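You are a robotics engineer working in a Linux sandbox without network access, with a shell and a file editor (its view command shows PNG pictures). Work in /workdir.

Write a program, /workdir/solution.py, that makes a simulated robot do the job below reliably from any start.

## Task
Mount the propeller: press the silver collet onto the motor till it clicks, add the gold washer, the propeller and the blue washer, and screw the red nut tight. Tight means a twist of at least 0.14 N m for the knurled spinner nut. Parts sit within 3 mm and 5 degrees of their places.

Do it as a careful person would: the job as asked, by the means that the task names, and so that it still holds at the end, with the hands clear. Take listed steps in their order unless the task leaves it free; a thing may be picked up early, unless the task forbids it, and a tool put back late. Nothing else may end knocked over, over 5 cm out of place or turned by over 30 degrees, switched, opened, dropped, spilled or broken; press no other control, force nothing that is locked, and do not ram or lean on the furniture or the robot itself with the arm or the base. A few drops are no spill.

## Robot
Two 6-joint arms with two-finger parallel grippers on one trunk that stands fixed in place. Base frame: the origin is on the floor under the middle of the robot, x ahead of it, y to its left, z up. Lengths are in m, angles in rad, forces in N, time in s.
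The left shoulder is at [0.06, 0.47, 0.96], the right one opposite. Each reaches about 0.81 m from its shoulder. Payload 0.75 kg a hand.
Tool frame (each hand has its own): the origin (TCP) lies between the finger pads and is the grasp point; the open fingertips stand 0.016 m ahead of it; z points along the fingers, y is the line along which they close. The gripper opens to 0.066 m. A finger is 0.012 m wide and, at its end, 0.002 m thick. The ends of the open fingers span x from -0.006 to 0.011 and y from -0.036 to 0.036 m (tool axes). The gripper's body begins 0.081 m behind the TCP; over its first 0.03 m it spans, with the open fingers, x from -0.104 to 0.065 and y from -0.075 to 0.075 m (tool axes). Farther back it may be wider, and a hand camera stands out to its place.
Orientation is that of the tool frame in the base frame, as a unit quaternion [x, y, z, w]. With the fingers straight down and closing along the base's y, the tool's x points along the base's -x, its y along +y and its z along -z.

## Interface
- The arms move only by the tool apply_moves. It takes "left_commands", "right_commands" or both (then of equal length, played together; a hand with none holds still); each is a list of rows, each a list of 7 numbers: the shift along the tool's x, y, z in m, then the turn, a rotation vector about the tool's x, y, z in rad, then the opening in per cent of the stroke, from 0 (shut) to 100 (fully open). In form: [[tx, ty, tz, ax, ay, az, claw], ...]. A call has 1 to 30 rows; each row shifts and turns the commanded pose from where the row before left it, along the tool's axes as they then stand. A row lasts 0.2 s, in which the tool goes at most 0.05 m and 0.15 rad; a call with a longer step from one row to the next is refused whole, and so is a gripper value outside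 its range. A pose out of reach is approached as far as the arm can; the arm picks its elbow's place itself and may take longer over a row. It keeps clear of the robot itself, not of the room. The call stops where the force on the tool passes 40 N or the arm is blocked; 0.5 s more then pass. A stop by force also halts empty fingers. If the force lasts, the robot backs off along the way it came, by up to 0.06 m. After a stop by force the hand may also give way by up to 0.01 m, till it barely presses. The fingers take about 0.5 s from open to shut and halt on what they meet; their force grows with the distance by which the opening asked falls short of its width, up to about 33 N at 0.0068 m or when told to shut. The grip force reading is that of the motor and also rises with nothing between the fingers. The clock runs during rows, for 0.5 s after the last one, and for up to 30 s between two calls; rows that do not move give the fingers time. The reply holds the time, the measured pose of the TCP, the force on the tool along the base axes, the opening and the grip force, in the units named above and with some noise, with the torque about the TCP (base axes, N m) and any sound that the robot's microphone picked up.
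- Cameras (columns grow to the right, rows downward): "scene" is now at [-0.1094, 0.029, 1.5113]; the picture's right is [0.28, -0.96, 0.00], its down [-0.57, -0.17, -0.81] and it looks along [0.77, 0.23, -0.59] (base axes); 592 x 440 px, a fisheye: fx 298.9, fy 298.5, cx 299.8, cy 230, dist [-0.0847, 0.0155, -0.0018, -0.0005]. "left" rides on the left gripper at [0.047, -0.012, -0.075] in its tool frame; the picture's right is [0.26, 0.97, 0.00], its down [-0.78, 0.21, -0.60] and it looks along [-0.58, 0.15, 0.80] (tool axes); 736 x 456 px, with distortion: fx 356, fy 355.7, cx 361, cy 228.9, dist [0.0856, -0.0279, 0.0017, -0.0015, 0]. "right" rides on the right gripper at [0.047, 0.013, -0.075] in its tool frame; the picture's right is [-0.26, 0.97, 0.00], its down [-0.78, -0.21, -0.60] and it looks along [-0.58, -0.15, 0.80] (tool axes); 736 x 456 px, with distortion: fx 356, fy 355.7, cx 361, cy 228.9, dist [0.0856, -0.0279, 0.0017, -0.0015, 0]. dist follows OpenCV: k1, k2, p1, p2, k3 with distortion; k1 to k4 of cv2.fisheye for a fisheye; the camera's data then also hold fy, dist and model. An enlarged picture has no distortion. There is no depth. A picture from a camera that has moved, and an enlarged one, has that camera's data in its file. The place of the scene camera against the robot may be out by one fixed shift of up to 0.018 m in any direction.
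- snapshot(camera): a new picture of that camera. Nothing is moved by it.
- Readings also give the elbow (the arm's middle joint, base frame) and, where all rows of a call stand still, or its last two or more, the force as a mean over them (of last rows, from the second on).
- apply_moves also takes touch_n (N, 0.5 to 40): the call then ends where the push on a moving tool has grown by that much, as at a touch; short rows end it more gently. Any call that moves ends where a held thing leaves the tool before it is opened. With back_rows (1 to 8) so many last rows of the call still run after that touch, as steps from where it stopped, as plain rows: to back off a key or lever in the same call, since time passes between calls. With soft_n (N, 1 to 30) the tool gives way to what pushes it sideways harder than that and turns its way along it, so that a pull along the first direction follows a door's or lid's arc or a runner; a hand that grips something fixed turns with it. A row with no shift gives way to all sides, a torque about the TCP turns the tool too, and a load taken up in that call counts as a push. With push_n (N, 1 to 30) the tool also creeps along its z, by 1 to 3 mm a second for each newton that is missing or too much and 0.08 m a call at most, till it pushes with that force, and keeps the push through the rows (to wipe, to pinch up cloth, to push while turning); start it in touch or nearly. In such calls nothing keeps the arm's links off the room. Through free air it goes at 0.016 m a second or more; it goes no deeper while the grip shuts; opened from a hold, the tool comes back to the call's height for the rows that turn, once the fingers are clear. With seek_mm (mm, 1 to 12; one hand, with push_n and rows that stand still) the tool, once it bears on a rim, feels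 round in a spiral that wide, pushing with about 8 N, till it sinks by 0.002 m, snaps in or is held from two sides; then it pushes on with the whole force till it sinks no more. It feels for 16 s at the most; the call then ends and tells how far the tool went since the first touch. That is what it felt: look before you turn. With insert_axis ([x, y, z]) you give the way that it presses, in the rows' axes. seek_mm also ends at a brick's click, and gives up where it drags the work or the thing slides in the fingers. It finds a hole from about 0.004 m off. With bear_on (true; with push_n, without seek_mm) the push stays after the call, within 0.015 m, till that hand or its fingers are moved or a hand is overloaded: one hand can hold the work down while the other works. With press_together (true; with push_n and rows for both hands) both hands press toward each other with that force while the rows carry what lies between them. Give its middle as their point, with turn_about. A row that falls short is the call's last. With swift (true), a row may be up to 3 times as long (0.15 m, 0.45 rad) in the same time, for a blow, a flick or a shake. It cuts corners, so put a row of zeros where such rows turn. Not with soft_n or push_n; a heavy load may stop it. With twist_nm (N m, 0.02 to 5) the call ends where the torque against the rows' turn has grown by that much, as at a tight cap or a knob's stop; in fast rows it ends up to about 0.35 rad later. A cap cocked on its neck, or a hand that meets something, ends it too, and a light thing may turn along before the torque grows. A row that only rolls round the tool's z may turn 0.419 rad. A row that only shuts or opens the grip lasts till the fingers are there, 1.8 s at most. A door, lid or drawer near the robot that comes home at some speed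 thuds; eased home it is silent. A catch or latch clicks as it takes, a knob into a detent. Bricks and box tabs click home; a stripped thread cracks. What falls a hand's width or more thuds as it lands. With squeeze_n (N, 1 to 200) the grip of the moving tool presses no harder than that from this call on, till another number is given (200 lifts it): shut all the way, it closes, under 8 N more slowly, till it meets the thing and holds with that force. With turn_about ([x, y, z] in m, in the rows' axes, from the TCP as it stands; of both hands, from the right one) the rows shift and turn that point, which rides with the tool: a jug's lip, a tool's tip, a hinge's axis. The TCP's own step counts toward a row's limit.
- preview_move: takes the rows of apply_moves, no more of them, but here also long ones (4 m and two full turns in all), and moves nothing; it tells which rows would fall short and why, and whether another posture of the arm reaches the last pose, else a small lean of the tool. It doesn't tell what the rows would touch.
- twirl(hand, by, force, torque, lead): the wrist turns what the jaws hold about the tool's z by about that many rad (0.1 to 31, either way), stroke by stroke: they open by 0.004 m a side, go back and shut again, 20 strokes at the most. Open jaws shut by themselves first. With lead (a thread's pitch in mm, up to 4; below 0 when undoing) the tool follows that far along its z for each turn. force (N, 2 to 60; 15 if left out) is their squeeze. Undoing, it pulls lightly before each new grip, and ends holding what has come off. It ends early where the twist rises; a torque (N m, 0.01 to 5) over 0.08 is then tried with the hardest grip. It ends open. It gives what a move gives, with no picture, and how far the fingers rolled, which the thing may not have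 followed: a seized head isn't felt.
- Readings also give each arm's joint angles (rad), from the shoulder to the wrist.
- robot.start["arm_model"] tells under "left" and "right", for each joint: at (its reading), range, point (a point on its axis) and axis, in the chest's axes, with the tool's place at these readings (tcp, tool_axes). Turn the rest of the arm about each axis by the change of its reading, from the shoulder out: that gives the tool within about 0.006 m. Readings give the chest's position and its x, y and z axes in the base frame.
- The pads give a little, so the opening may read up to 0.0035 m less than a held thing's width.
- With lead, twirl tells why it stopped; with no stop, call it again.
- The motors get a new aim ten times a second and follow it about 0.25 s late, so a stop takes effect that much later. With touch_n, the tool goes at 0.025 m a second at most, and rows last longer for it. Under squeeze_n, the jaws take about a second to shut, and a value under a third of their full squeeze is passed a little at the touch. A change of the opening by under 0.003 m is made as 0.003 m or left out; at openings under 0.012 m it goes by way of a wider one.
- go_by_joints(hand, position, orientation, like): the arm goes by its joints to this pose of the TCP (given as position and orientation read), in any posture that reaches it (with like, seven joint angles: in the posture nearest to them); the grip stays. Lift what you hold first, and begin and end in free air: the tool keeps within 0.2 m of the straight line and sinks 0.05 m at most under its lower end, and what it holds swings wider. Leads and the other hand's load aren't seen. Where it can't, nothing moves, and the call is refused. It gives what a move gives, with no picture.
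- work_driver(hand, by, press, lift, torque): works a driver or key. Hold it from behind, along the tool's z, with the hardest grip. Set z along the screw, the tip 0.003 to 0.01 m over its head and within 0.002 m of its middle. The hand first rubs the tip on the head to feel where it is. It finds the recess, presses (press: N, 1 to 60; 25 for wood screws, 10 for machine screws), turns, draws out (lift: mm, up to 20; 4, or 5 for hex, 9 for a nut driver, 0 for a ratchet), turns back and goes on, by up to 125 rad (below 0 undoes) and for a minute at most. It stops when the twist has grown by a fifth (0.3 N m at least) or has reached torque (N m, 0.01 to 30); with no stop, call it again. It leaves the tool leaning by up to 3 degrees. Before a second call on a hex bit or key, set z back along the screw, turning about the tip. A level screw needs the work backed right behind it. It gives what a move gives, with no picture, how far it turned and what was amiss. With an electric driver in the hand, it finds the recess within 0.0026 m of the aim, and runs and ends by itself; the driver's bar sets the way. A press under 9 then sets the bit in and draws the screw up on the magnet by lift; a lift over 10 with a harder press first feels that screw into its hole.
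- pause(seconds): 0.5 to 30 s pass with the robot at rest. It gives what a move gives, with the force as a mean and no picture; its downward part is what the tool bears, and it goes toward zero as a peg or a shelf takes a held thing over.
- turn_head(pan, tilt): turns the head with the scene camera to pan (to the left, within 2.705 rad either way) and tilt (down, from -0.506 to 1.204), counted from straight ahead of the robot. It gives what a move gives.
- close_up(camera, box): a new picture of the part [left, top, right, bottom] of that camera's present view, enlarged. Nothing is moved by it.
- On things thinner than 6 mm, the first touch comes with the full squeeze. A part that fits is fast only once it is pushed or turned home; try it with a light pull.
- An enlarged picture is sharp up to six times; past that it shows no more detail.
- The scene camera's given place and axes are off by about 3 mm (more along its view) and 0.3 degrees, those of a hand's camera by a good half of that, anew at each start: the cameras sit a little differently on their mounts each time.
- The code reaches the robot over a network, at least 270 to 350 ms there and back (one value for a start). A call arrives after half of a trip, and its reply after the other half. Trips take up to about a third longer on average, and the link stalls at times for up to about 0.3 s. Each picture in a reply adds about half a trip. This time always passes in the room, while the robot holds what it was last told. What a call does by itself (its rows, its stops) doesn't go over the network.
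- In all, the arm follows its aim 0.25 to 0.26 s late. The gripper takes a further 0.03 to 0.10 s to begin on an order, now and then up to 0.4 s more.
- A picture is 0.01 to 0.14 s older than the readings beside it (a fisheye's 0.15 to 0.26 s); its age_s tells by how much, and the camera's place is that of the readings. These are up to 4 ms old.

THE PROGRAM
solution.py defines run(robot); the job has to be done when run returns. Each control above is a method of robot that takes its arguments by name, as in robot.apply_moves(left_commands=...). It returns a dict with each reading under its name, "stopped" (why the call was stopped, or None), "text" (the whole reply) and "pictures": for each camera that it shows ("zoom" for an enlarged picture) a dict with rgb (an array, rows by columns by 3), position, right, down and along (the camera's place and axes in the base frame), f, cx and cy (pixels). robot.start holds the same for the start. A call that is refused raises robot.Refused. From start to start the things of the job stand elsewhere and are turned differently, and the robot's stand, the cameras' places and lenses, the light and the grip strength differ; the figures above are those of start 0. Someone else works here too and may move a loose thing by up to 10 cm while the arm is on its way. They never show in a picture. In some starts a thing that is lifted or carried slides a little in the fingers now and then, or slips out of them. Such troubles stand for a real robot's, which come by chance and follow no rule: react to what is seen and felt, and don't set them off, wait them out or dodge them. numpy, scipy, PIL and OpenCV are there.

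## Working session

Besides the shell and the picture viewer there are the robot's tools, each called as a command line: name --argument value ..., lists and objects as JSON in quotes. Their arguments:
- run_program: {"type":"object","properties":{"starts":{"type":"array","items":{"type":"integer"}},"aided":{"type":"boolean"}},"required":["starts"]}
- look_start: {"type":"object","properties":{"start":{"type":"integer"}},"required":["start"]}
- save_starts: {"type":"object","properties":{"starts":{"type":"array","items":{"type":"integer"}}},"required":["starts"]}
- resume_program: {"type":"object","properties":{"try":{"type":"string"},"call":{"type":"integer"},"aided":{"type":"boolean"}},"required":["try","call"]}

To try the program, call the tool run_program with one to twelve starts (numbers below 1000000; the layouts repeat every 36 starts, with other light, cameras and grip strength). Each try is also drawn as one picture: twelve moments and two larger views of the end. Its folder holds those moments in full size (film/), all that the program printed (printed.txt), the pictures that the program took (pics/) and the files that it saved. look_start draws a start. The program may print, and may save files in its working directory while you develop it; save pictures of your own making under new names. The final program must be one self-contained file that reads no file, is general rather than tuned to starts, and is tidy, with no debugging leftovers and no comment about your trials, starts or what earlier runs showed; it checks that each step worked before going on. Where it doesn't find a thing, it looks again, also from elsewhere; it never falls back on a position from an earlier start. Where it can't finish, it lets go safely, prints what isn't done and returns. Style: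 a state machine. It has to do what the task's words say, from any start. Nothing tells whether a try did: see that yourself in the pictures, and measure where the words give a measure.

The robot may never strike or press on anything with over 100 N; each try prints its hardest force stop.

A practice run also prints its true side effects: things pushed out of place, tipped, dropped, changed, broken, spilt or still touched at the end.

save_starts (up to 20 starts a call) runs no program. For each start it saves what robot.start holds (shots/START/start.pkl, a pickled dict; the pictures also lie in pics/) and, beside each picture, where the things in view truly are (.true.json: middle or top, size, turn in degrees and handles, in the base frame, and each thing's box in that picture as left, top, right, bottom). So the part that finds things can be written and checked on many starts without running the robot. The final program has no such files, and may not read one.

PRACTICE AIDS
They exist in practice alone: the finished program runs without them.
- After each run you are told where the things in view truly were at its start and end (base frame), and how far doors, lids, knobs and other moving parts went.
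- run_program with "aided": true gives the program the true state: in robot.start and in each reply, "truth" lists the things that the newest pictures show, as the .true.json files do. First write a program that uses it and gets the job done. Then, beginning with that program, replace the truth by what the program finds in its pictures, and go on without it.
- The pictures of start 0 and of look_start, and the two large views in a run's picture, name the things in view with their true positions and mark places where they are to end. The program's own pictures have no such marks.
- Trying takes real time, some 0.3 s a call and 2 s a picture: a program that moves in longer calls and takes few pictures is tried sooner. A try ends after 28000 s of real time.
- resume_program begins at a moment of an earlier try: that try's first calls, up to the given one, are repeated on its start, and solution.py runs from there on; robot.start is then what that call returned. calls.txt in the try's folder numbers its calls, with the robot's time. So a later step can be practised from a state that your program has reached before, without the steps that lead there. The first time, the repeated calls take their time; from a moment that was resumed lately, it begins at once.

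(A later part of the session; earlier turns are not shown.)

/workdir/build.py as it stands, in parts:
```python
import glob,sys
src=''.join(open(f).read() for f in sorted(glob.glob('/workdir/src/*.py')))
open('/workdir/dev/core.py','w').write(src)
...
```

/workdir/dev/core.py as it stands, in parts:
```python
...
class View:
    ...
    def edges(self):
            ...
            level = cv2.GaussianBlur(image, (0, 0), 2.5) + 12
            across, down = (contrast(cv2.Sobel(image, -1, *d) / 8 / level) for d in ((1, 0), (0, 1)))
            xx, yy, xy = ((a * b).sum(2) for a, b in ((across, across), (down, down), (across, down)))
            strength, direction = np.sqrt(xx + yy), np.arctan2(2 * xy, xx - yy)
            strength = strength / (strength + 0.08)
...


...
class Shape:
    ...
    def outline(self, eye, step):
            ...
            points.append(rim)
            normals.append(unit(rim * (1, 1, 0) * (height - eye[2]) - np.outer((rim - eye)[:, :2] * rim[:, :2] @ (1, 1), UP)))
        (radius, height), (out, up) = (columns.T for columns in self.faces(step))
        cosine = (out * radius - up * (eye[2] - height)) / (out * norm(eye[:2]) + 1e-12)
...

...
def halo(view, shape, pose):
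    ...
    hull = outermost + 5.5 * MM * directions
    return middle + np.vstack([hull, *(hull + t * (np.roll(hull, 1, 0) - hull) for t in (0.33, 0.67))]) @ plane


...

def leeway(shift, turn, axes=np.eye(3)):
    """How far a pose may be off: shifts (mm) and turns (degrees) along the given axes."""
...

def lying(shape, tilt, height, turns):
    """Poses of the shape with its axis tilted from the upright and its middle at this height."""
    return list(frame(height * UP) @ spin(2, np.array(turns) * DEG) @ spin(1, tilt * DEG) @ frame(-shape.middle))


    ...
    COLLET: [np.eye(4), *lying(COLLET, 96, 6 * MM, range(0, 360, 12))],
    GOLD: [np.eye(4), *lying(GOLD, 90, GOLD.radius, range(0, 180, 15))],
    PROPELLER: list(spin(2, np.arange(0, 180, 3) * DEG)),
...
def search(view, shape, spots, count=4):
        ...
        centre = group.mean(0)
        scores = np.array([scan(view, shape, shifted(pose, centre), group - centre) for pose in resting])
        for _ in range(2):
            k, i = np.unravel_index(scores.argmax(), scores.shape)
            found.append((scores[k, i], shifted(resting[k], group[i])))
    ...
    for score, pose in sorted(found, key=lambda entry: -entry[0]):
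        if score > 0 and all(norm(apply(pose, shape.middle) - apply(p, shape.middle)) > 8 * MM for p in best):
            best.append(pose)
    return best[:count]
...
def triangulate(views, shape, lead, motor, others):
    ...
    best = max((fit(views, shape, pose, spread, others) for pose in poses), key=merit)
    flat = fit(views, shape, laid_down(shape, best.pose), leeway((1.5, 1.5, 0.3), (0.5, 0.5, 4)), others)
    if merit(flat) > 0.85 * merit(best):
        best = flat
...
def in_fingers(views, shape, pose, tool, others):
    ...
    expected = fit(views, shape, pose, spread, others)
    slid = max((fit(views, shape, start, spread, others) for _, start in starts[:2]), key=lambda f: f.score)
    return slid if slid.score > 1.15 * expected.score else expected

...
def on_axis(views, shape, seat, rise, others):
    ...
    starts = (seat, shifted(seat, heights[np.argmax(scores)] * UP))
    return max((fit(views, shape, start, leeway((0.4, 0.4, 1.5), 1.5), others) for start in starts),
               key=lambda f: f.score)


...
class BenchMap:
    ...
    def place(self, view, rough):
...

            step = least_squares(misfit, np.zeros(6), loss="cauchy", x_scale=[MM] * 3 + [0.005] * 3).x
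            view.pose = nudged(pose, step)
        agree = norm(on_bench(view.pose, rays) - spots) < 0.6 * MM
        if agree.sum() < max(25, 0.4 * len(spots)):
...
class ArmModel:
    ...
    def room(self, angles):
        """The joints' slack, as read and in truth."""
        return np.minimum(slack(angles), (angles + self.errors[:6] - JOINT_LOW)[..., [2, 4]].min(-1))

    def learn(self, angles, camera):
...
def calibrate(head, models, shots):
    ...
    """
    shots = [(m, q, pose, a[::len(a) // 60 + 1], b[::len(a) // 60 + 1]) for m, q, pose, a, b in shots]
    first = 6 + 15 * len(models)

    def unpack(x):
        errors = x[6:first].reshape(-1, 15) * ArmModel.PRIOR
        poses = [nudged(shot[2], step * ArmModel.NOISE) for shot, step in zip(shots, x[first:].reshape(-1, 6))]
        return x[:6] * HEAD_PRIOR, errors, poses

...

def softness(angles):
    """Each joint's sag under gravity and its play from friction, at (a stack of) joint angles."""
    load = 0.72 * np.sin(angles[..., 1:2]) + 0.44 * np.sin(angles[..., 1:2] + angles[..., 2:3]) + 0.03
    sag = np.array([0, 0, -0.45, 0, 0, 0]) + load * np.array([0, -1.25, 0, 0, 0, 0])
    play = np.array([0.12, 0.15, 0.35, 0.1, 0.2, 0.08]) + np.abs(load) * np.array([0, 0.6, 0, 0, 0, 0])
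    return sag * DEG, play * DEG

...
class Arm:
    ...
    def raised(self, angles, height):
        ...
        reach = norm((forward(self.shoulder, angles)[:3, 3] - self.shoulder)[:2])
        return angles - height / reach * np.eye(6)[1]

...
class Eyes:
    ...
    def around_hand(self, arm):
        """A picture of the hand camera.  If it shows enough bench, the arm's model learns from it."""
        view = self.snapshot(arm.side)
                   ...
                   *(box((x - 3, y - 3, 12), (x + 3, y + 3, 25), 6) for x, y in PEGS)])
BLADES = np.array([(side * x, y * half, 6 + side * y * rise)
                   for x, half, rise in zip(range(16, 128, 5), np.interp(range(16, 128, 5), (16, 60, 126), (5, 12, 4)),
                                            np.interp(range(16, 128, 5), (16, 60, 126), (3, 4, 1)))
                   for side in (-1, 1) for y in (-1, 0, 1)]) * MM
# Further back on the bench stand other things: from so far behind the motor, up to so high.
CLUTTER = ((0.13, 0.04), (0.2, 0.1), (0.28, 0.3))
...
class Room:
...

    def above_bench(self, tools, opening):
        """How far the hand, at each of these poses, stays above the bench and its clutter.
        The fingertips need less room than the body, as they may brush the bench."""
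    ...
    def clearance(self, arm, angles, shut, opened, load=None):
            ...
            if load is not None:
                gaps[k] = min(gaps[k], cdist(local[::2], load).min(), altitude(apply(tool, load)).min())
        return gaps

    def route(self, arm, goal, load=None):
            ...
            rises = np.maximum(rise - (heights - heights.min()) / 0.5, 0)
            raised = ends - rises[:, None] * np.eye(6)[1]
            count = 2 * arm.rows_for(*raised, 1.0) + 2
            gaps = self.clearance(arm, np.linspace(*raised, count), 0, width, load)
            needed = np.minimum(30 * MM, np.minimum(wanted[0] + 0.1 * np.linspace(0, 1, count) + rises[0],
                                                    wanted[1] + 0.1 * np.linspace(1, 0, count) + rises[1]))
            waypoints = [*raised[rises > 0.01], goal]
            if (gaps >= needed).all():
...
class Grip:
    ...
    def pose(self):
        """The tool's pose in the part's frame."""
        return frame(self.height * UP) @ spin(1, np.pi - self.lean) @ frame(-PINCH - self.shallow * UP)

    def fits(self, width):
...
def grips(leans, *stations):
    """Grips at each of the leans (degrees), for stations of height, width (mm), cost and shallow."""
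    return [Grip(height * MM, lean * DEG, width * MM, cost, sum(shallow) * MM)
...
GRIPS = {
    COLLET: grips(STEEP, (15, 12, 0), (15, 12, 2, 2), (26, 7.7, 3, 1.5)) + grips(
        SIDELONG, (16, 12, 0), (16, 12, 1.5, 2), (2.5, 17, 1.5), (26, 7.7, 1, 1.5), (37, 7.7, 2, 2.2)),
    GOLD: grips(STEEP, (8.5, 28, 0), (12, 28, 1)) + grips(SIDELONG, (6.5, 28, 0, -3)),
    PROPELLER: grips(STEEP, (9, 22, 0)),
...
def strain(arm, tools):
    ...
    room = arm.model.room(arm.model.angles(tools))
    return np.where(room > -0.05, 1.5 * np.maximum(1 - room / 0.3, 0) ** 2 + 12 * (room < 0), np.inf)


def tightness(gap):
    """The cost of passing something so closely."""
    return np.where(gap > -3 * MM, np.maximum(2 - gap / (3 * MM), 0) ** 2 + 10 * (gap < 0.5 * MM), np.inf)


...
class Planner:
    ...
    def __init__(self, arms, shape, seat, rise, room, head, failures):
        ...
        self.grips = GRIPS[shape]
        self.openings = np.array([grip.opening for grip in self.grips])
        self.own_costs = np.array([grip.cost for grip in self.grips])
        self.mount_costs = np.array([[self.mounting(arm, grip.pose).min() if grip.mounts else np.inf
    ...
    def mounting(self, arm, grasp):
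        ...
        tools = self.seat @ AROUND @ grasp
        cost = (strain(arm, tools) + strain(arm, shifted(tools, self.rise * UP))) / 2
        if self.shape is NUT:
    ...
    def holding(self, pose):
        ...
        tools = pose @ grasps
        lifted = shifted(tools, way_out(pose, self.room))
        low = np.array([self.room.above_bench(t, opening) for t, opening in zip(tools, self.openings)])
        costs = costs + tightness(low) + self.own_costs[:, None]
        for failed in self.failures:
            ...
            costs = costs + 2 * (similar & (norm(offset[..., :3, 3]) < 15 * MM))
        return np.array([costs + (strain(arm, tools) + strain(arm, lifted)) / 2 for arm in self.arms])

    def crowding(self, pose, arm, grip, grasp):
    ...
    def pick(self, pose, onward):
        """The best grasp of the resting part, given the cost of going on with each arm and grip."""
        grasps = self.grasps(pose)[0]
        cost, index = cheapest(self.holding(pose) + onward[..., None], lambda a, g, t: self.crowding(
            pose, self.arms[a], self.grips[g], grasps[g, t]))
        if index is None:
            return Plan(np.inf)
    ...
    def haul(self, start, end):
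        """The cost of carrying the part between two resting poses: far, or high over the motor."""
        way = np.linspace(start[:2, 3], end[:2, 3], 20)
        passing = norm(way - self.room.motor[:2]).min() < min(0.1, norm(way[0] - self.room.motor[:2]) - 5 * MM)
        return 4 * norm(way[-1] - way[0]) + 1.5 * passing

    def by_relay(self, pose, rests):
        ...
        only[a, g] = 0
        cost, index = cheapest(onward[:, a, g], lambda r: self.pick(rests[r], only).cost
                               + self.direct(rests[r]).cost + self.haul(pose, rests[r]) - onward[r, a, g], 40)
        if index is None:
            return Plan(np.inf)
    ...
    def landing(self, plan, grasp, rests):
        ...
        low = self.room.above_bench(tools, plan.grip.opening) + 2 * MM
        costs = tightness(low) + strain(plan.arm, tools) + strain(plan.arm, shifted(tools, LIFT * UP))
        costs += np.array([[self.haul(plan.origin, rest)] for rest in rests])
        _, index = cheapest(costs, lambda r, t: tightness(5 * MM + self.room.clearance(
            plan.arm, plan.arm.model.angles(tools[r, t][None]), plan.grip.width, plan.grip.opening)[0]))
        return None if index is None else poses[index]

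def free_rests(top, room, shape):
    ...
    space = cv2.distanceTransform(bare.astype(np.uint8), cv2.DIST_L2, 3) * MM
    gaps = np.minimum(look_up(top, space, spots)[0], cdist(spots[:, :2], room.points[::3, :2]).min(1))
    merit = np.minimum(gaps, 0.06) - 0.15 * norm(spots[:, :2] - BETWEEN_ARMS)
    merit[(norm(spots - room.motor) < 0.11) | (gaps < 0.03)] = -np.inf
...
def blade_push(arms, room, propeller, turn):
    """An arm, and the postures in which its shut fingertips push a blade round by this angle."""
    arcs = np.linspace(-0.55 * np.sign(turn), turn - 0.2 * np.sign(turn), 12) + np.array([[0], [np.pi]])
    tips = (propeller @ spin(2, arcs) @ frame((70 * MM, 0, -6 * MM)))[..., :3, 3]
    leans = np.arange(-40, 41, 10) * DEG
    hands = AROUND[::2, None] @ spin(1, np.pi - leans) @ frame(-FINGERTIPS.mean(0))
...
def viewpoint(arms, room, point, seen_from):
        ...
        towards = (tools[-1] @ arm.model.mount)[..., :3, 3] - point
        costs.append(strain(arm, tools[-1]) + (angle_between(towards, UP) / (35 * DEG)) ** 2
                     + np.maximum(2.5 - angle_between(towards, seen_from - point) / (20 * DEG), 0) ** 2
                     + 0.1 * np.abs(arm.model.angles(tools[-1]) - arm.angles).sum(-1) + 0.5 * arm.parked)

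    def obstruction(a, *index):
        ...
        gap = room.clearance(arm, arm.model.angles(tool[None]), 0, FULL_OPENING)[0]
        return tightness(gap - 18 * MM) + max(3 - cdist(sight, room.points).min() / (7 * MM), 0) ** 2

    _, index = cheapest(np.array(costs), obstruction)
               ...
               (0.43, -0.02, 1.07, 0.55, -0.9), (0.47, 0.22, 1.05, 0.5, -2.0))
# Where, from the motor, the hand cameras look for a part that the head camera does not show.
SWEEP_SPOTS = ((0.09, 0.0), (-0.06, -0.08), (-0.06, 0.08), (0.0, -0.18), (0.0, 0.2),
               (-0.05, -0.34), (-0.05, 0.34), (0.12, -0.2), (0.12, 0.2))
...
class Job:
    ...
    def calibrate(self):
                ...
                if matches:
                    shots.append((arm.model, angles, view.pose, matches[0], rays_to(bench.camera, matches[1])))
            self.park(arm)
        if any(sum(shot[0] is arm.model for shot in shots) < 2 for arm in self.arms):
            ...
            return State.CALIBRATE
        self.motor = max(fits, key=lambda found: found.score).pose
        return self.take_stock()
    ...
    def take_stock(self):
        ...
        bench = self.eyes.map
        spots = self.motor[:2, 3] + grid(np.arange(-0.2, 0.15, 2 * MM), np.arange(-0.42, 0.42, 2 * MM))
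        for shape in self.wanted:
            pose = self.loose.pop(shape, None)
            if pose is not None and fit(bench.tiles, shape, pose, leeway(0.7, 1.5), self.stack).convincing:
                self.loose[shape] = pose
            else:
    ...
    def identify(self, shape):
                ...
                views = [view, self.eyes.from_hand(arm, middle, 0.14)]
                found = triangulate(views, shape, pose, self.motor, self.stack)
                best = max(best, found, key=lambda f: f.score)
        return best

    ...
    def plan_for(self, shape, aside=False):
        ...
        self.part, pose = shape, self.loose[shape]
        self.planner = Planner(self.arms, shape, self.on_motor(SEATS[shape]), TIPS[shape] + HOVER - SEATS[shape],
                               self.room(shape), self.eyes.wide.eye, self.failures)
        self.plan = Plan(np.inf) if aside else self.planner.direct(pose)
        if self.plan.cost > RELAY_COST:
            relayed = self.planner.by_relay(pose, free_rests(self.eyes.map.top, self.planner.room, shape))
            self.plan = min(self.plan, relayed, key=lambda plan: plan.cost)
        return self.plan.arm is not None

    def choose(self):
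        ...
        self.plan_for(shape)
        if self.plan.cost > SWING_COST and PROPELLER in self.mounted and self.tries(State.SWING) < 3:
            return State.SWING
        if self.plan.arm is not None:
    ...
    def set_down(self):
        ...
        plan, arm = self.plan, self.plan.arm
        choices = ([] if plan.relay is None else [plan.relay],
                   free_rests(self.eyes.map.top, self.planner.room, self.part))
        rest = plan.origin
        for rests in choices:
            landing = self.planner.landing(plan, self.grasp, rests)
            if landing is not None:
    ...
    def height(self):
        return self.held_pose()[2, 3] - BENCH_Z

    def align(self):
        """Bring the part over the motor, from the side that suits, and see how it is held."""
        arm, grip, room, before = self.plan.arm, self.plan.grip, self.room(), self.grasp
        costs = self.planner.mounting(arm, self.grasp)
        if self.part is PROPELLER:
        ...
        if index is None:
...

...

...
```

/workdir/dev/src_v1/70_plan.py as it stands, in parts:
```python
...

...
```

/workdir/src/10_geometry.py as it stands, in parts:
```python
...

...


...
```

```bash
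cd /workdir && cp dev/core.py dev/core_before.py && cat > dev/tidy1.py <<'EOF'
def sub(f,a,b):
    f='/workdir/src/'+f; s=open(f).read(); assert s.count(a)==1,(f,a,s.count(a)); open(f,'w').write(s.replace(a,b))
f='20_view.py'
sub(f,'''            across, down = (contrast(cv2.Sobel(image, -1, *d) / 8 / level) for d in ((1, 0), (0, 1)))
            xx, yy, xy = ((a * b).sum(2) for a, b in ((across, across), (down, down), (across, down)))
''','''            dx, dy = (contrast(cv2.Sobel(image, -1, *d) / 8 / level) for d in ((1, 0), (0, 1)))
            xx, yy, xy = (dx * dx).sum(2), (dy * dy).sum(2), (dx * dy).sum(2)
''')
f='30_shapes.py'
sub(f,'''            normals.append(unit(rim * (1, 1, 0) * (height - eye[2]) - np.outer((rim - eye)[:, :2] * rim[:, :2] @ (1, 1), UP)))
''','''            tangents = np.cross(UP, rim)
            normals.append(unit(np.cross(tangents, rim - eye)))
''')
sub(f,'''    return middle + np.vstack([hull, *(hull + t * (np.roll(hull, 1, 0) - hull) for t in (0.33, 0.67))]) @ plane
''','''    sides = np.roll(hull, 1, 0) - hull
    return middle + np.vstack([hull + share * sides for share in (0, 0.33, 0.67)]) @ plane
''')
f='38_search.py'
sub(f,'''def lying(shape, tilt, height, turns):
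    """Poses of the shape with its axis tilted from the upright and its middle at this height."""
    return list(frame(height * UP) @ spin(2, np.array(turns) * DEG) @ spin(1, tilt * DEG) @ frame(-shape.middle))
''','''def lying(shape, tilt, height, step, sweep=360):
    """Poses of the shape with its axis tilted from the upright and its middle at this height,
    facing all ways round in steps of so many degrees."""
    turns = spin(2, np.arange(0, sweep, step) * DEG)
    return list(frame(height * UP) @ turns @ spin(1, tilt * DEG) @ frame(-shape.middle))
''')
import re
for g in ('38_search.py','70_plan.py'):
    p='/workdir/src/'+g; s=open(p).read()
    s=re.sub(r'(lying\(\w+, \d+, [^,]+), range\(0, 360, (\d+)\)\)',r'\1, \2)',s)
    s=s.replace('GOLD.radius, range(0, 180, 15))','GOLD.radius, 15, 180)')
    open(p,'w').write(s)
sub(f,'''        scores = np.array([scan(view, shape, shifted(pose, centre), group - centre) for pose in resting])
''','''        scores = np.array([scan(view, shape, shifted(pose, centre), group - centre)
                           for pose in resting])
''')
sub(f,'''        if score > 0 and all(norm(apply(pose, shape.middle) - apply(p, shape.middle)) > 8 * MM for p in best):
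''','''        if score > 0 and all(norm(apply(pose - other, shape.middle)) > 8 * MM for other in best):
''')
sub(f,'''    flat = fit(views, shape, laid_down(shape, best.pose), leeway((1.5, 1.5, 0.3), (0.5, 0.5, 4)), others)
''','''    level = leeway((1.5, 1.5, 0.3), (0.5, 0.5, 4))
    flat = fit(views, shape, laid_down(shape, best.pose), level, others)
''')
sub(f,'''    slid = max((fit(views, shape, start, spread, others) for _, start in starts[:2]), key=lambda f: f.score)
''','''    slid = best_of(fit(views, shape, start, spread, others) for _, start in starts[:2])
''')
sub(f,'''    return max((fit(views, shape, start, leeway((0.4, 0.4, 1.5), 1.5), others) for start in starts),
               key=lambda f: f.score)
''','''    spread = leeway((0.4, 0.4, 1.5), 1.5)
    return best_of(fit(views, shape, start, spread, others) for start in starts)
''')
sub('30_shapes.py','''def leeway(''','''def best_of(fits):
    return max(fits, key=lambda found: found.score)


def leeway(''')
sub('80_job.py','max(fits, key=lambda found: found.score).pose','best_of(fits).pose')
sub('80_job.py','''                found = triangulate(views, shape, pose, self.motor, self.stack)
                best = max(best, found, key=lambda f: f.score)
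''','''                best = best_of([best, triangulate(views, shape, pose, self.motor, self.stack)])
''')
sub('40_bench.py','''            step = least_squares(misfit, np.zeros(6), loss="cauchy", x_scale=[MM] * 3 + [0.005] * 3).x
            view.pose = nudged(pose, step)
''','''            solved = least_squares(misfit, np.zeros(6), loss="cauchy", x_scale=[MM] * 3 + [0.005] * 3)
            view.pose = nudged(pose, solved.x)
'''.replace('solved = least_squares(misfit, np.zeros(6), loss="cauchy", x_scale=[MM] * 3 + [0.005] * 3)','solved = least_squares(misfit, np.zeros(6), loss="cauchy",\n                                   x_scale=[MM] * 3 + [0.005] * 3)'))
f='50_kinematics.py'
sub(f,'''        return np.minimum(slack(angles), (angles + self.errors[:6] - JOINT_LOW)[..., [2, 4]].min(-1))
''','''        bends = (angles + self.errors[:6] - JOINT_LOW)[..., [2, 4]]
        return np.minimum(slack(angles), bends.min(-1))
''')
sub(f,'''    shots = [(m, q, pose, a[::len(a) // 60 + 1], b[::len(a) // 60 + 1]) for m, q, pose, a, b in shots]
''','''    shots = [(*shot[:3], *(rays[::len(rays) // 60 + 1] for rays in shot[3:])) for shot in shots]
''')
sub(f,'''        poses = [nudged(shot[2], step * ArmModel.NOISE) for shot, step in zip(shots, x[first:].reshape(-1, 6))]
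''','''        steps = x[first:].reshape(-1, 6) * ArmModel.NOISE
        poses = [nudged(shot[2], step) for shot, step in zip(shots, steps)]
''')
f='55_arm.py'
sub(f,'''    load = 0.72 * np.sin(angles[..., 1:2]) + 0.44 * np.sin(angles[..., 1:2] + angles[..., 2:3]) + 0.03
    sag = np.array([0, 0, -0.45, 0, 0, 0]) + load * np.array([0, -1.25, 0, 0, 0, 0])
    play = np.array([0.12, 0.15, 0.35, 0.1, 0.2, 0.08]) + np.abs(load) * np.array([0, 0.6, 0, 0, 0, 0])
''','''    pitch, elbow = angles[..., 1:2], angles[..., 2:3]
    load = (0.72 * np.sin(pitch) + 0.44 * np.sin(pitch + elbow) + 0.03) * PITCH_JOINT
    sag = np.array([0, 0, -0.45, 0, 0, 0]) - 1.25 * load
    play = np.array([0.12, 0.15, 0.35, 0.1, 0.2, 0.08]) + 0.6 * np.abs(load)
'''.replace('PITCH_JOINT','SHOULDER_LIFT'))
sub(f,'''* DEG


def softness''','''* DEG
SHOULDER_LIFT = np.eye(6)[1]


def softness''')
sub(f,'height / reach * np.eye(6)[1]','height / reach * SHOULDER_LIFT')
sub('60_eyes.py','''"""A picture of the hand camera.  If it shows enough bench, the arm's model learns from it."""''','''"""A hand camera's picture.  If it shows enough bench, the arm's model learns from it."""''')
f='65_room.py'
sub(f,'''BLADES = np.array([(side * x, y * half, 6 + side * y * rise)
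                   for x, half, rise in zip(range(16, 128, 5), np.interp(range(16, 128, 5), (16, 60, 126), (5, 12, 4)),
                                            np.interp(range(16, 128, 5), (16, 60, 126), (3, 4, 1)))
                   for side in (-1, 1) for y in (-1, 0, 1)]) * MM
''','''BLADES = np.array([(side * x, edge * np.interp(x, (16, 60, 126), (5, 12, 4)),
                    6 + side * edge * np.interp(x, (16, 60, 126), (3, 4, 1)))
                   for x in range(16, 128, 5) for side in (-1, 1) for edge in (-1, 0, 1)]) * MM
''')
sub(f,'''                gaps[k] = min(gaps[k], cdist(local[::2], load).min(), altitude(apply(tool, load)).min())
''','''                gaps[k] = min(gaps[k], cdist(local[::2], load).min(),
                              altitude(apply(tool, load)).min())
''')
sub(f,'rises[:, None] * np.eye(6)[1]','rises[:, None] * SHOULDER_LIFT')
sub(f,'''            needed = np.minimum(30 * MM, np.minimum(wanted[0] + 0.1 * np.linspace(0, 1, count) + rises[0],
                                                    wanted[1] + 0.1 * np.linspace(1, 0, count) + rises[1]))
''','''            from_ends = np.linspace((0, 0.1), (0.1, 0), count)
            needed = np.minimum((wanted + rises + from_ends).min(1), 30 * MM)
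''')
f='70_plan.py'
sub(f,'''        return frame(self.height * UP) @ spin(1, np.pi - self.lean) @ frame(-PINCH - self.shallow * UP)
''','''        pinch = PINCH + self.shallow * UP
        return frame(self.height * UP) @ spin(1, np.pi - self.lean) @ frame(-pinch)
''')
sub(f,'''"""Grips at each of the leans (degrees), for stations of height, width (mm), cost and shallow."""''','''"""Grips at each lean (degrees), for stations of height, width (mm), cost and shallow (mm)."""''')
sub(f,'''    COLLET: grips(STEEP, (15, 12, 0), (15, 12, 2, 2), (26, 7.7, 3, 1.5)) + grips(
        SIDELONG, (16, 12, 0), (16, 12, 1.5, 2), (2.5, 17, 1.5), (26, 7.7, 1, 1.5), (37, 7.7, 2, 2.2)),
''','''    COLLET: (grips(STEEP, (15, 12, 0), (15, 12, 2, 2), (26, 7.7, 3, 1.5))
             + grips(SIDELONG, (16, 12, 0), (16, 12, 1.5, 2), (2.5, 17, 1.5), (26, 7.7, 1, 1.5),
                     (37, 7.7, 2, 2.2))),
''')
sub(f,'''    return np.where(room > -0.05, 1.5 * np.maximum(1 - room / 0.3, 0) ** 2 + 12 * (room < 0), np.inf)
''','''    cost = 1.5 * np.maximum(1 - room / 0.3, 0) ** 2 + 12 * (room < 0)
    return np.where(room > -0.05, cost, np.inf)
''')
sub(f,'''    return np.where(gap > -3 * MM, np.maximum(2 - gap / (3 * MM), 0) ** 2 + 10 * (gap < 0.5 * MM), np.inf)
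''','''    cost = np.maximum(2 - gap / (3 * MM), 0) ** 2 + 10 * (gap < 0.5 * MM)
    return np.where(gap > -3 * MM, cost, np.inf)


def awkwardness(arm, tools, shift):
    """The mean strain at these poses and after this shift."""
    return (strain(arm, tools) + strain(arm, shifted(tools, shift))) / 2


def closeness(room, arm, tool, grip, allowance):
    """The cost of what is near the hand at this pose, with so much added to the gap."""
    angles = arm.model.angles(tool[None])
    return tightness(allowance + room.clearance(arm, angles, grip.width, grip.opening)[0])
''')
sub(f,"cost = (strain(arm, tools) + strain(arm, shifted(tools, self.rise * UP))) / 2","cost = awkwardness(arm, tools, self.rise * UP)")
sub(f,'''        lifted = shifted(tools, way_out(pose, self.room))
        low = np.array([self.room.above_bench(t, opening) for t, opening in zip(tools, self.openings)])
''','''        low = np.array([self.room.above_ground(own, grip.opening)
                        for own, grip in zip(tools, self.grips)])
''')
sub(f,"        self.openings = np.array([grip.opening for grip in self.grips])\n","")
sub(f,'''        return np.array([costs + (strain(arm, tools) + strain(arm, lifted)) / 2 for arm in self.arms])
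''','''        return costs + [awkwardness(arm, tools, way_out(pose, self.room)) for arm in self.arms]
''')
sub(f,'''        grasps = self.grasps(pose)[0]
        cost, index = cheapest(self.holding(pose) + onward[..., None], lambda a, g, t: self.crowding(
            pose, self.arms[a], self.grips[g], grasps[g, t]))
''','''        grasps, costs = self.grasps(pose)[0], self.holding(pose) + onward[..., None]
        cost, index = cheapest(
            costs, lambda a, g, t: self.crowding(pose, self.arms[a], self.grips[g], grasps[g, t]))
''')
sub(f,'''        way = np.linspace(start[:2, 3], end[:2, 3], 20)
        passing = norm(way - self.room.motor[:2]).min() < min(0.1, norm(way[0] - self.room.motor[:2]) - 5 * MM)
''','''        way = np.linspace(start[:2, 3], end[:2, 3], 20) - self.room.motor[:2]
        passing = norm(way).min() < min(0.1, norm(way[0]) - 5 * MM)
''')
sub(f,'''        cost, index = cheapest(onward[:, a, g], lambda r: self.pick(rests[r], only).cost
                               + self.direct(rests[r]).cost + self.haul(pose, rests[r]) - onward[r, a, g], 40)
''','''

        def surcharge(r):
            whole = self.pick(rests[r], only).cost + self.direct(rests[r]).cost
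            return whole + self.haul(pose, rests[r]) - onward[r, a, g]

        cost, index = cheapest(onward[:, a, g], surcharge, 40)
'''[1:])
sub(f,'''        costs = tightness(low) + strain(plan.arm, tools) + strain(plan.arm, shifted(tools, LIFT * UP))
''','''        costs = tightness(low) + 2 * awkwardness(plan.arm, tools, LIFT * UP)
''')
sub(f,'''        _, index = cheapest(costs, lambda r, t: tightness(5 * MM + self.room.clearance(
            plan.arm, plan.arm.model.angles(tools[r, t][None]), plan.grip.width, plan.grip.opening)[0]))
''','''        _, index = cheapest(
            costs, lambda r, t: closeness(self.room, plan.arm, tools[r, t], plan.grip, 5 * MM))
''')
sub(f,'''    gaps = np.minimum(look_up(top, space, spots)[0], cdist(spots[:, :2], room.points[::3, :2]).min(1))
''','''    gaps = cdist(spots[:, :2], room.points[::3, :2]).min(1)
    gaps = np.minimum(gaps, look_up(top, space, spots)[0])
''')
sub(f,'''    arcs = np.linspace(-0.55 * np.sign(turn), turn - 0.2 * np.sign(turn), 12) + np.array([[0], [np.pi]])
    tips = (propeller @ spin(2, arcs) @ frame((70 * MM, 0, -6 * MM)))[..., :3, 3]
''','''    arc = np.linspace(-0.55 * np.sign(turn), turn - 0.2 * np.sign(turn), 12)
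    tips = (propeller @ spin(2, [arc, arc + np.pi]) @ frame((70 * MM, 0, -6 * MM)))[..., :3, 3]
''')
sub(f,'''        costs.append(strain(arm, tools[-1]) + (angle_between(towards, UP) / (35 * DEG)) ** 2
                     + np.maximum(2.5 - angle_between(towards, seen_from - point) / (20 * DEG), 0) ** 2
                     + 0.1 * np.abs(arm.model.angles(tools[-1]) - arm.angles).sum(-1) + 0.5 * arm.parked)
''','''        slant, parallax = angle_between(towards, UP), angle_between(towards, seen_from - point)
        way = np.abs(arm.model.angles(tools[-1]) - arm.angles).sum(-1)
        costs.append(strain(arm, tools[-1]) + (slant / (35 * DEG)) ** 2 + 0.1 * way
                     + np.maximum(2.5 - parallax / (20 * DEG), 0) ** 2 + 0.5 * arm.parked)
''')
sub(f,'''        return tightness(gap - 18 * MM) + max(3 - cdist(sight, room.points).min() / (7 * MM), 0) ** 2
''','''        hidden = max(3 - cdist(sight, room.points).min() / (7 * MM), 0)
        return tightness(gap - 18 * MM) + hidden ** 2
''')
for g in ('65_room.py','70_plan.py'):
    p='/workdir/src/'+g; s=open(p).read().replace('above_bench','above_ground').replace("stays above the bench and its clutter","stays above the ground and the clutter"); open(p,'w').write(s)
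f='80_job.py'
sub(f,'''                    shots.append((arm.model, angles, view.pose, matches[0], rays_to(bench.camera, matches[1])))
''','''                    rays, spots = matches
                    shots.append((arm.model, angles, view.pose, rays, rays_to(bench.camera, spots)))
''')
sub(f,'''        spots = self.motor[:2, 3] + grid(np.arange(-0.2, 0.15, 2 * MM), np.arange(-0.42, 0.42, 2 * MM))
        for shape in self.wanted:
            pose = self.loose.pop(shape, None)
            if pose is not None and fit(bench.tiles, shape, pose, leeway(0.7, 1.5), self.stack).convincing:
''','''        spots, spread = self.motor[:2, 3] + BENCH_SPOTS, leeway(0.7, 1.5)
        for shape in self.wanted:
            pose = self.loose.pop(shape, None)
            if pose is not None and fit(bench.tiles, shape, pose, spread, self.stack).convincing:
''')
sub(f,'''# Where, from the motor, the hand cameras look for a part that the head camera does not show.
''','''# Where, from the motor, the head camera looks for parts, and the hand cameras for one it misses.
BENCH_SPOTS = grid(np.arange(-0.2, 0.15, 2 * MM), np.arange(-0.42, 0.42, 2 * MM))
''')
sub(f,'''        self.planner = Planner(self.arms, shape, self.on_motor(SEATS[shape]), TIPS[shape] + HOVER - SEATS[shape],
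                               self.room(shape), self.eyes.wide.eye, self.failures)
''','''        seat, rise = self.on_motor(SEATS[shape]), TIPS[shape] + HOVER - SEATS[shape]
        self.planner = Planner(self.arms, shape, seat, rise, self.room(shape), self.eyes.wide.eye,
                               self.failures)
''')
sub(f,'''            relayed = self.planner.by_relay(pose, free_rests(self.eyes.map.top, self.planner.room, shape))
            self.plan = min(self.plan, relayed, key=lambda plan: plan.cost)
        return self.plan.arm is not None
''','''            relayed = self.planner.by_relay(pose, self.rests())
            self.plan = min(self.plan, relayed, key=lambda plan: plan.cost)
        return self.plan.arm is not None

    def rests(self):
        return free_rests(self.eyes.map.top, self.planner.room, self.part)
''')
sub(f,'''        choices = ([] if plan.relay is None else [plan.relay],
                   free_rests(self.eyes.map.top, self.planner.room, self.part))
        rest = plan.origin
        for rests in choices:
''','''        rest = plan.origin
        for rests in ([] if plan.relay is None else [plan.relay], self.rests()):
''')
sub(f,'''        if self.plan.cost > SWING_COST and PROPELLER in self.mounted and self.tries(State.SWING) < 3:
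''','''        may_swing = PROPELLER in self.mounted and self.tries(State.SWING) < 3
        if may_swing and self.plan.cost > SWING_COST:
''')
sub(f,'''            for pose in self.loose.values():
                gaps = [norm((apply(self.motor @ turn, BLADES) - pose[:3, 3])[:, :2]).min() for turn in AROUND]
                costs = costs + np.maximum(3 - np.array(gaps) / 0.04, 0) ** 2
''','''            # The blades had better not cover the parts that are still to come.
            blades = np.array([apply(self.motor @ turn, BLADES) for turn in AROUND])
            for pose in self.loose.values():
                gaps = norm((blades - pose[:3, 3])[..., :2]).min(1)
                costs = costs + np.maximum(3 - gaps / 0.04, 0) ** 2
''')
sub(f,'''        _, index = cheapest(costs, lambda k: tightness(10 * MM + room.clearance(
            arm, arm.model.angles(tools[k][None]), grip.width, grip.opening)[0]))
''','''        _, index = cheapest(costs, lambda k: closeness(room, arm, tools[k], grip, 10 * MM))
''')
sub(f,'''        return self.held_pose()[2, 3] - BENCH_Z
''','''        return self.held_pose()[2, 3] - BENCH_Z

    def off_axis(self):
        return norm((self.held_pose() - self.motor)[:2, 3])
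''')
sub(f,'''        pose = self.held_pose()
        return (self.height() < TIPS[self.part] - 2 * MM and norm((pose - self.motor)[:2, 3]) < 4.5 * MM
                and angle_between(pose[:3, 2], UP) < 22 * DEG)
''','''        return (self.height() < TIPS[self.part] - 2 * MM and self.off_axis() < 4.5 * MM
                and angle_between(self.held_pose()[:3, 2], UP) < 22 * DEG)
''')
sub(f,'''        # A ring that tips over in the fingers also lets the hand sink, so it has to be seen.
        if shape is not COLLET and not ((self.measure_grasp() or self.tries(State.SEAT) > 2) and self.is_on()):
            return self.lift_off()
''','''        if shape is not COLLET:
            # A ring that tips over in the fingers also lets the hand sink, so it has to be seen.
            trusted = self.measure_grasp() or self.tries(State.SEAT) > 2
            if not (trusted and self.is_on()):
                return self.lift_off()
''')
sub(f,'''        arm = self.plan.arm
        arm.glide(shifted(arm.pose, (TIPS[self.part] + 12 * MM - self.height()) * UP), 4 * MM, afresh=True)
''','''        arm, rise = self.plan.arm, TIPS[self.part] + 12 * MM - self.height()
        arm.glide(shifted(arm.pose, rise * UP), 4 * MM, afresh=True)
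''')
sub(f,'"""Turn the nut, lightly pressed on, as far as this grasp allows, so that its thread takes."""','"""Turn the nut, lightly pressed on, as far as this grasp allows, to start its thread."""')
sub(f,'''        upright = shifted(self.tool_for(self.height() - 3 * MM), (axis - self.motor)[:3, 3] * (1, 1, 0))
''','''        offset = (axis - self.motor)[:3, 3] * (1, 1, 0)
        upright = shifted(self.tool_for(self.height() - 3 * MM), offset)
''')
sub(f,'''            wanted = FULL_TWIST if proving and proofs < 3 and self.tries(State.TIGHTEN) == 1 else FAIR_TWIST
            twist, held_back = wrench.wring(self.nut, FINE_STEPS if proving else coarse_steps, wanted)
''','''            early = proofs < 3 and self.tries(State.TIGHTEN) == 1
            wanted = FULL_TWIST if proving and early else FAIR_TWIST
            steps = FINE_STEPS if proving else coarse_steps
            twist, held_back = wrench.wring(self.nut, steps, wanted)
''')
sub(f,'''            on_shaft = norm((self.held_pose() - self.motor)[:2, 3]) < 3 * MM and self.height() < TIPS[self.part]
''','''            on_shaft = self.off_axis() < 3 * MM and self.height() < TIPS[self.part]
''')
EOF
python3 dev/tidy1.py && python3 build.py && awk 'length>100{print FILENAME":"FNR": "$0}' src/*.py; cat > dev/t62.py <<'EOF'
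import sys; sys.path.insert(0,'/workdir/dev')
import core as A, core_before as B, numpy as np, ast
# equivalence of rewritten helpers
e=np.array([0.05,-0.08,0.11])
for n in ('NUT','COLLET','GOLD','MOTOR'):
    a,b=getattr(A,n).outline(e,0.002),getattr(B,n).outline(e,0.002); print(n,np.abs(a[0]-b[0]).max(),np.abs(a[1]-b[1]).max(),np.abs(a[1]+b[1]).max())
print(np.abs(A.BLADES-B.BLADES).max())
for D in('RESTING','PROPPED','LAID'):
    for (k,v),(k2,v2) in zip(getattr(A,D).items(),getattr(B,D).items()): assert np.allclose(v,v2),(D,k.name)
q=np.random.rand(4,6); print([np.abs(x-y).max() for x,y in zip(A.softness(q),B.softness(q))])
src=open('/workdir/dev/core.py').read(); t=ast.parse(src)
import re,collections
names=[n.name for n in ast.walk(t) if isinstance(n,(ast.FunctionDef,ast.ClassDef))]+[x.id for n in t.body if isinstance(n,ast.Assign) for tt in n.targets for x in ast.walk(tt) if isinstance(x,ast.Name)]
print('once:',[n for n in set(names) if len(re.findall(r'\b'+n+r'\b',src))<2])
print('dups:',[n for n,c in collections.Counter([n.name for n in t.body if isinstance(n,(ast.FunctionDef,ast.ClassDef))]).items() if c>1])
attrs=collections.Counter(re.findall(r'\.(\w+)',src)); print([a for a in set(re.findall(r'self\.(\w+) *[=,]',src)) if attrs[a]<2])
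EOF
python3 dev/t62.py; grep -n "closeness" src/*.py
```

```text
NUT 0.0 0.0 1.9340211877054831
COLLET 0.0 0.0 1.9087333692053594
GOLD 0.0 0.0 1.92815247444329
MOTOR 0.0 0.0 1.9945839985966933
0.0
[np.float64(0.0), np.float64(0.0)]
once: ['align', 'tighten', 'press', 'scour', 'choose', 'screw', 'wrap', 'inspect', 'release', 'give_up', 'engage', 'check']
dups: []
['bare']
src/30_shapes.py:207:        closeness = 1 / (1 + (self.offsets / (2.5 * self.noise[:, None])) ** 2)
src/30_shapes.py:208:        k = np.clip(np.argmax(peak ** 2 * closeness, 1), 1, self.SAMPLES - 2)
src/70_plan.py:94:def closeness(room, arm, tool, grip, allowance):
src/70_plan.py:238:            costs, lambda r, t: closeness(self.room, plan.arm, tools[r, t], plan.grip, 5 * MM))
src/80_job.py:383:        _, index = cheapest(costs, lambda k: closeness(room, arm, tools[k], grip, 10 * MM))
```

```bash
cd /workdir && cat > dev/tidy2.py <<'EOF'
def sub(f,a,b):
    f='/workdir/src/'+f; s=open(f).read(); assert s.count(a)==1,(f,a,s.count(a)); open(f,'w').write(s.replace(a,b))
sub('10_geometry.py','''def wrap(angle):
    return (angle + np.pi) % (2 * np.pi) - np.pi


''','')
sub('40_bench.py',"        self.bare = bare > 0\n","")
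sub('30_shapes.py',"closeness = 1 /","nearness = 1 /"); sub('30_shapes.py',"** 2 * closeness","** 2 * nearness")
f='70_plan.py'
sub(f,'''        """The cost of carrying the part between two resting poses: far, or high over the motor."""
''','''        """The cost of moving the part between two resting poses: far, high over the motor, or
        to where it could roll off the bench."""
''')
sub(f,"return 4 * norm(way[-1] - way[0]) + 1.5 * passing","return 4 * norm(way[-1] - way[0]) + 1.5 * passing + 12 * self.room.exposure(end[:3, 3])")
sub(f,"    merit = np.minimum(gaps, 0.06) - 0.15 * norm(spots[:, :2] - BETWEEN_ARMS)\n","    merit = np.minimum(gaps, 0.06) - 0.15 * norm(spots[:, :2] - BETWEEN_ARMS)\n    merit -= 0.25 * room.exposure(spots)\n")
sub('65_room.py','''    def above_ground(''','''    def exposure(self, points):
        """How far the points lie out on the strip between the stand and the bench's front edge."""
        return np.maximum(self.motor[0] - 50 * MM - points[..., 0], 0)

    def above_ground(''')
sub('80_job.py',"except (Interrupted, self.robot.Refused) as trouble:","except (Interrupted, self.robot.Refused, np.linalg.LinAlgError) as trouble:")
EOF
python3 dev/tidy2.py && python3 build.py && awk 'length>100{print FILENAME":"FNR": "$0}' src/*.py; cp dev/stub.py solution.py; cat dev/summ.py
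```

```text
import sys,re,glob,collections
run=sys.argv[1]
for f in sorted(glob.glob(f'/workdir/runs/{run}_start*/out.txt'),key=lambda f:int(re.search(r'start(\d+)',f)[1])):
    s=int(re.search(r'start(\d+)',f)[1]); L=open(f).read().split('\n'); seq=[]
    AB=dict(SWING='SWING',CALIBRATE='Cal',SURVEY='',INSPECT='',SWEEP='Sw',CHOOSE='',PICK='P',SET_DOWN='Down',ALIGN='A',SEAT='S',PRESS='Pr',ENGAGE='E',RELEASE='',CHECK='c',REACH='Re',SCREW='s',TIGHTEN='T',RECOVER='REC',GIVE_UP='GIVEUP')
    for l in L:
        m=re.match(r'== (\w+) .*call (\d+)',l)
        if m and AB.get(m[1],m[1]): seq.append(AB.get(m[1],m[1])+(m[2] if m[1] in('RECOVER','SWEEP','SET_DOWN') else ''))
        if 'is mounted' in l: seq.append('|')
        if 'interrupted' in l: seq.append('<'+re.sub(r'.*(: |\) )','',re.sub(r'; the comm.*| \(the read.*','',l))[:36]+'>')
        if 'Traceback' in l: seq.append('TRACEBACK')
        if l.startswith('END'): seq.append('END %.0f'%float(l.split()[2]))
    print(s,f'L{s%36}',' '.join(seq))
```

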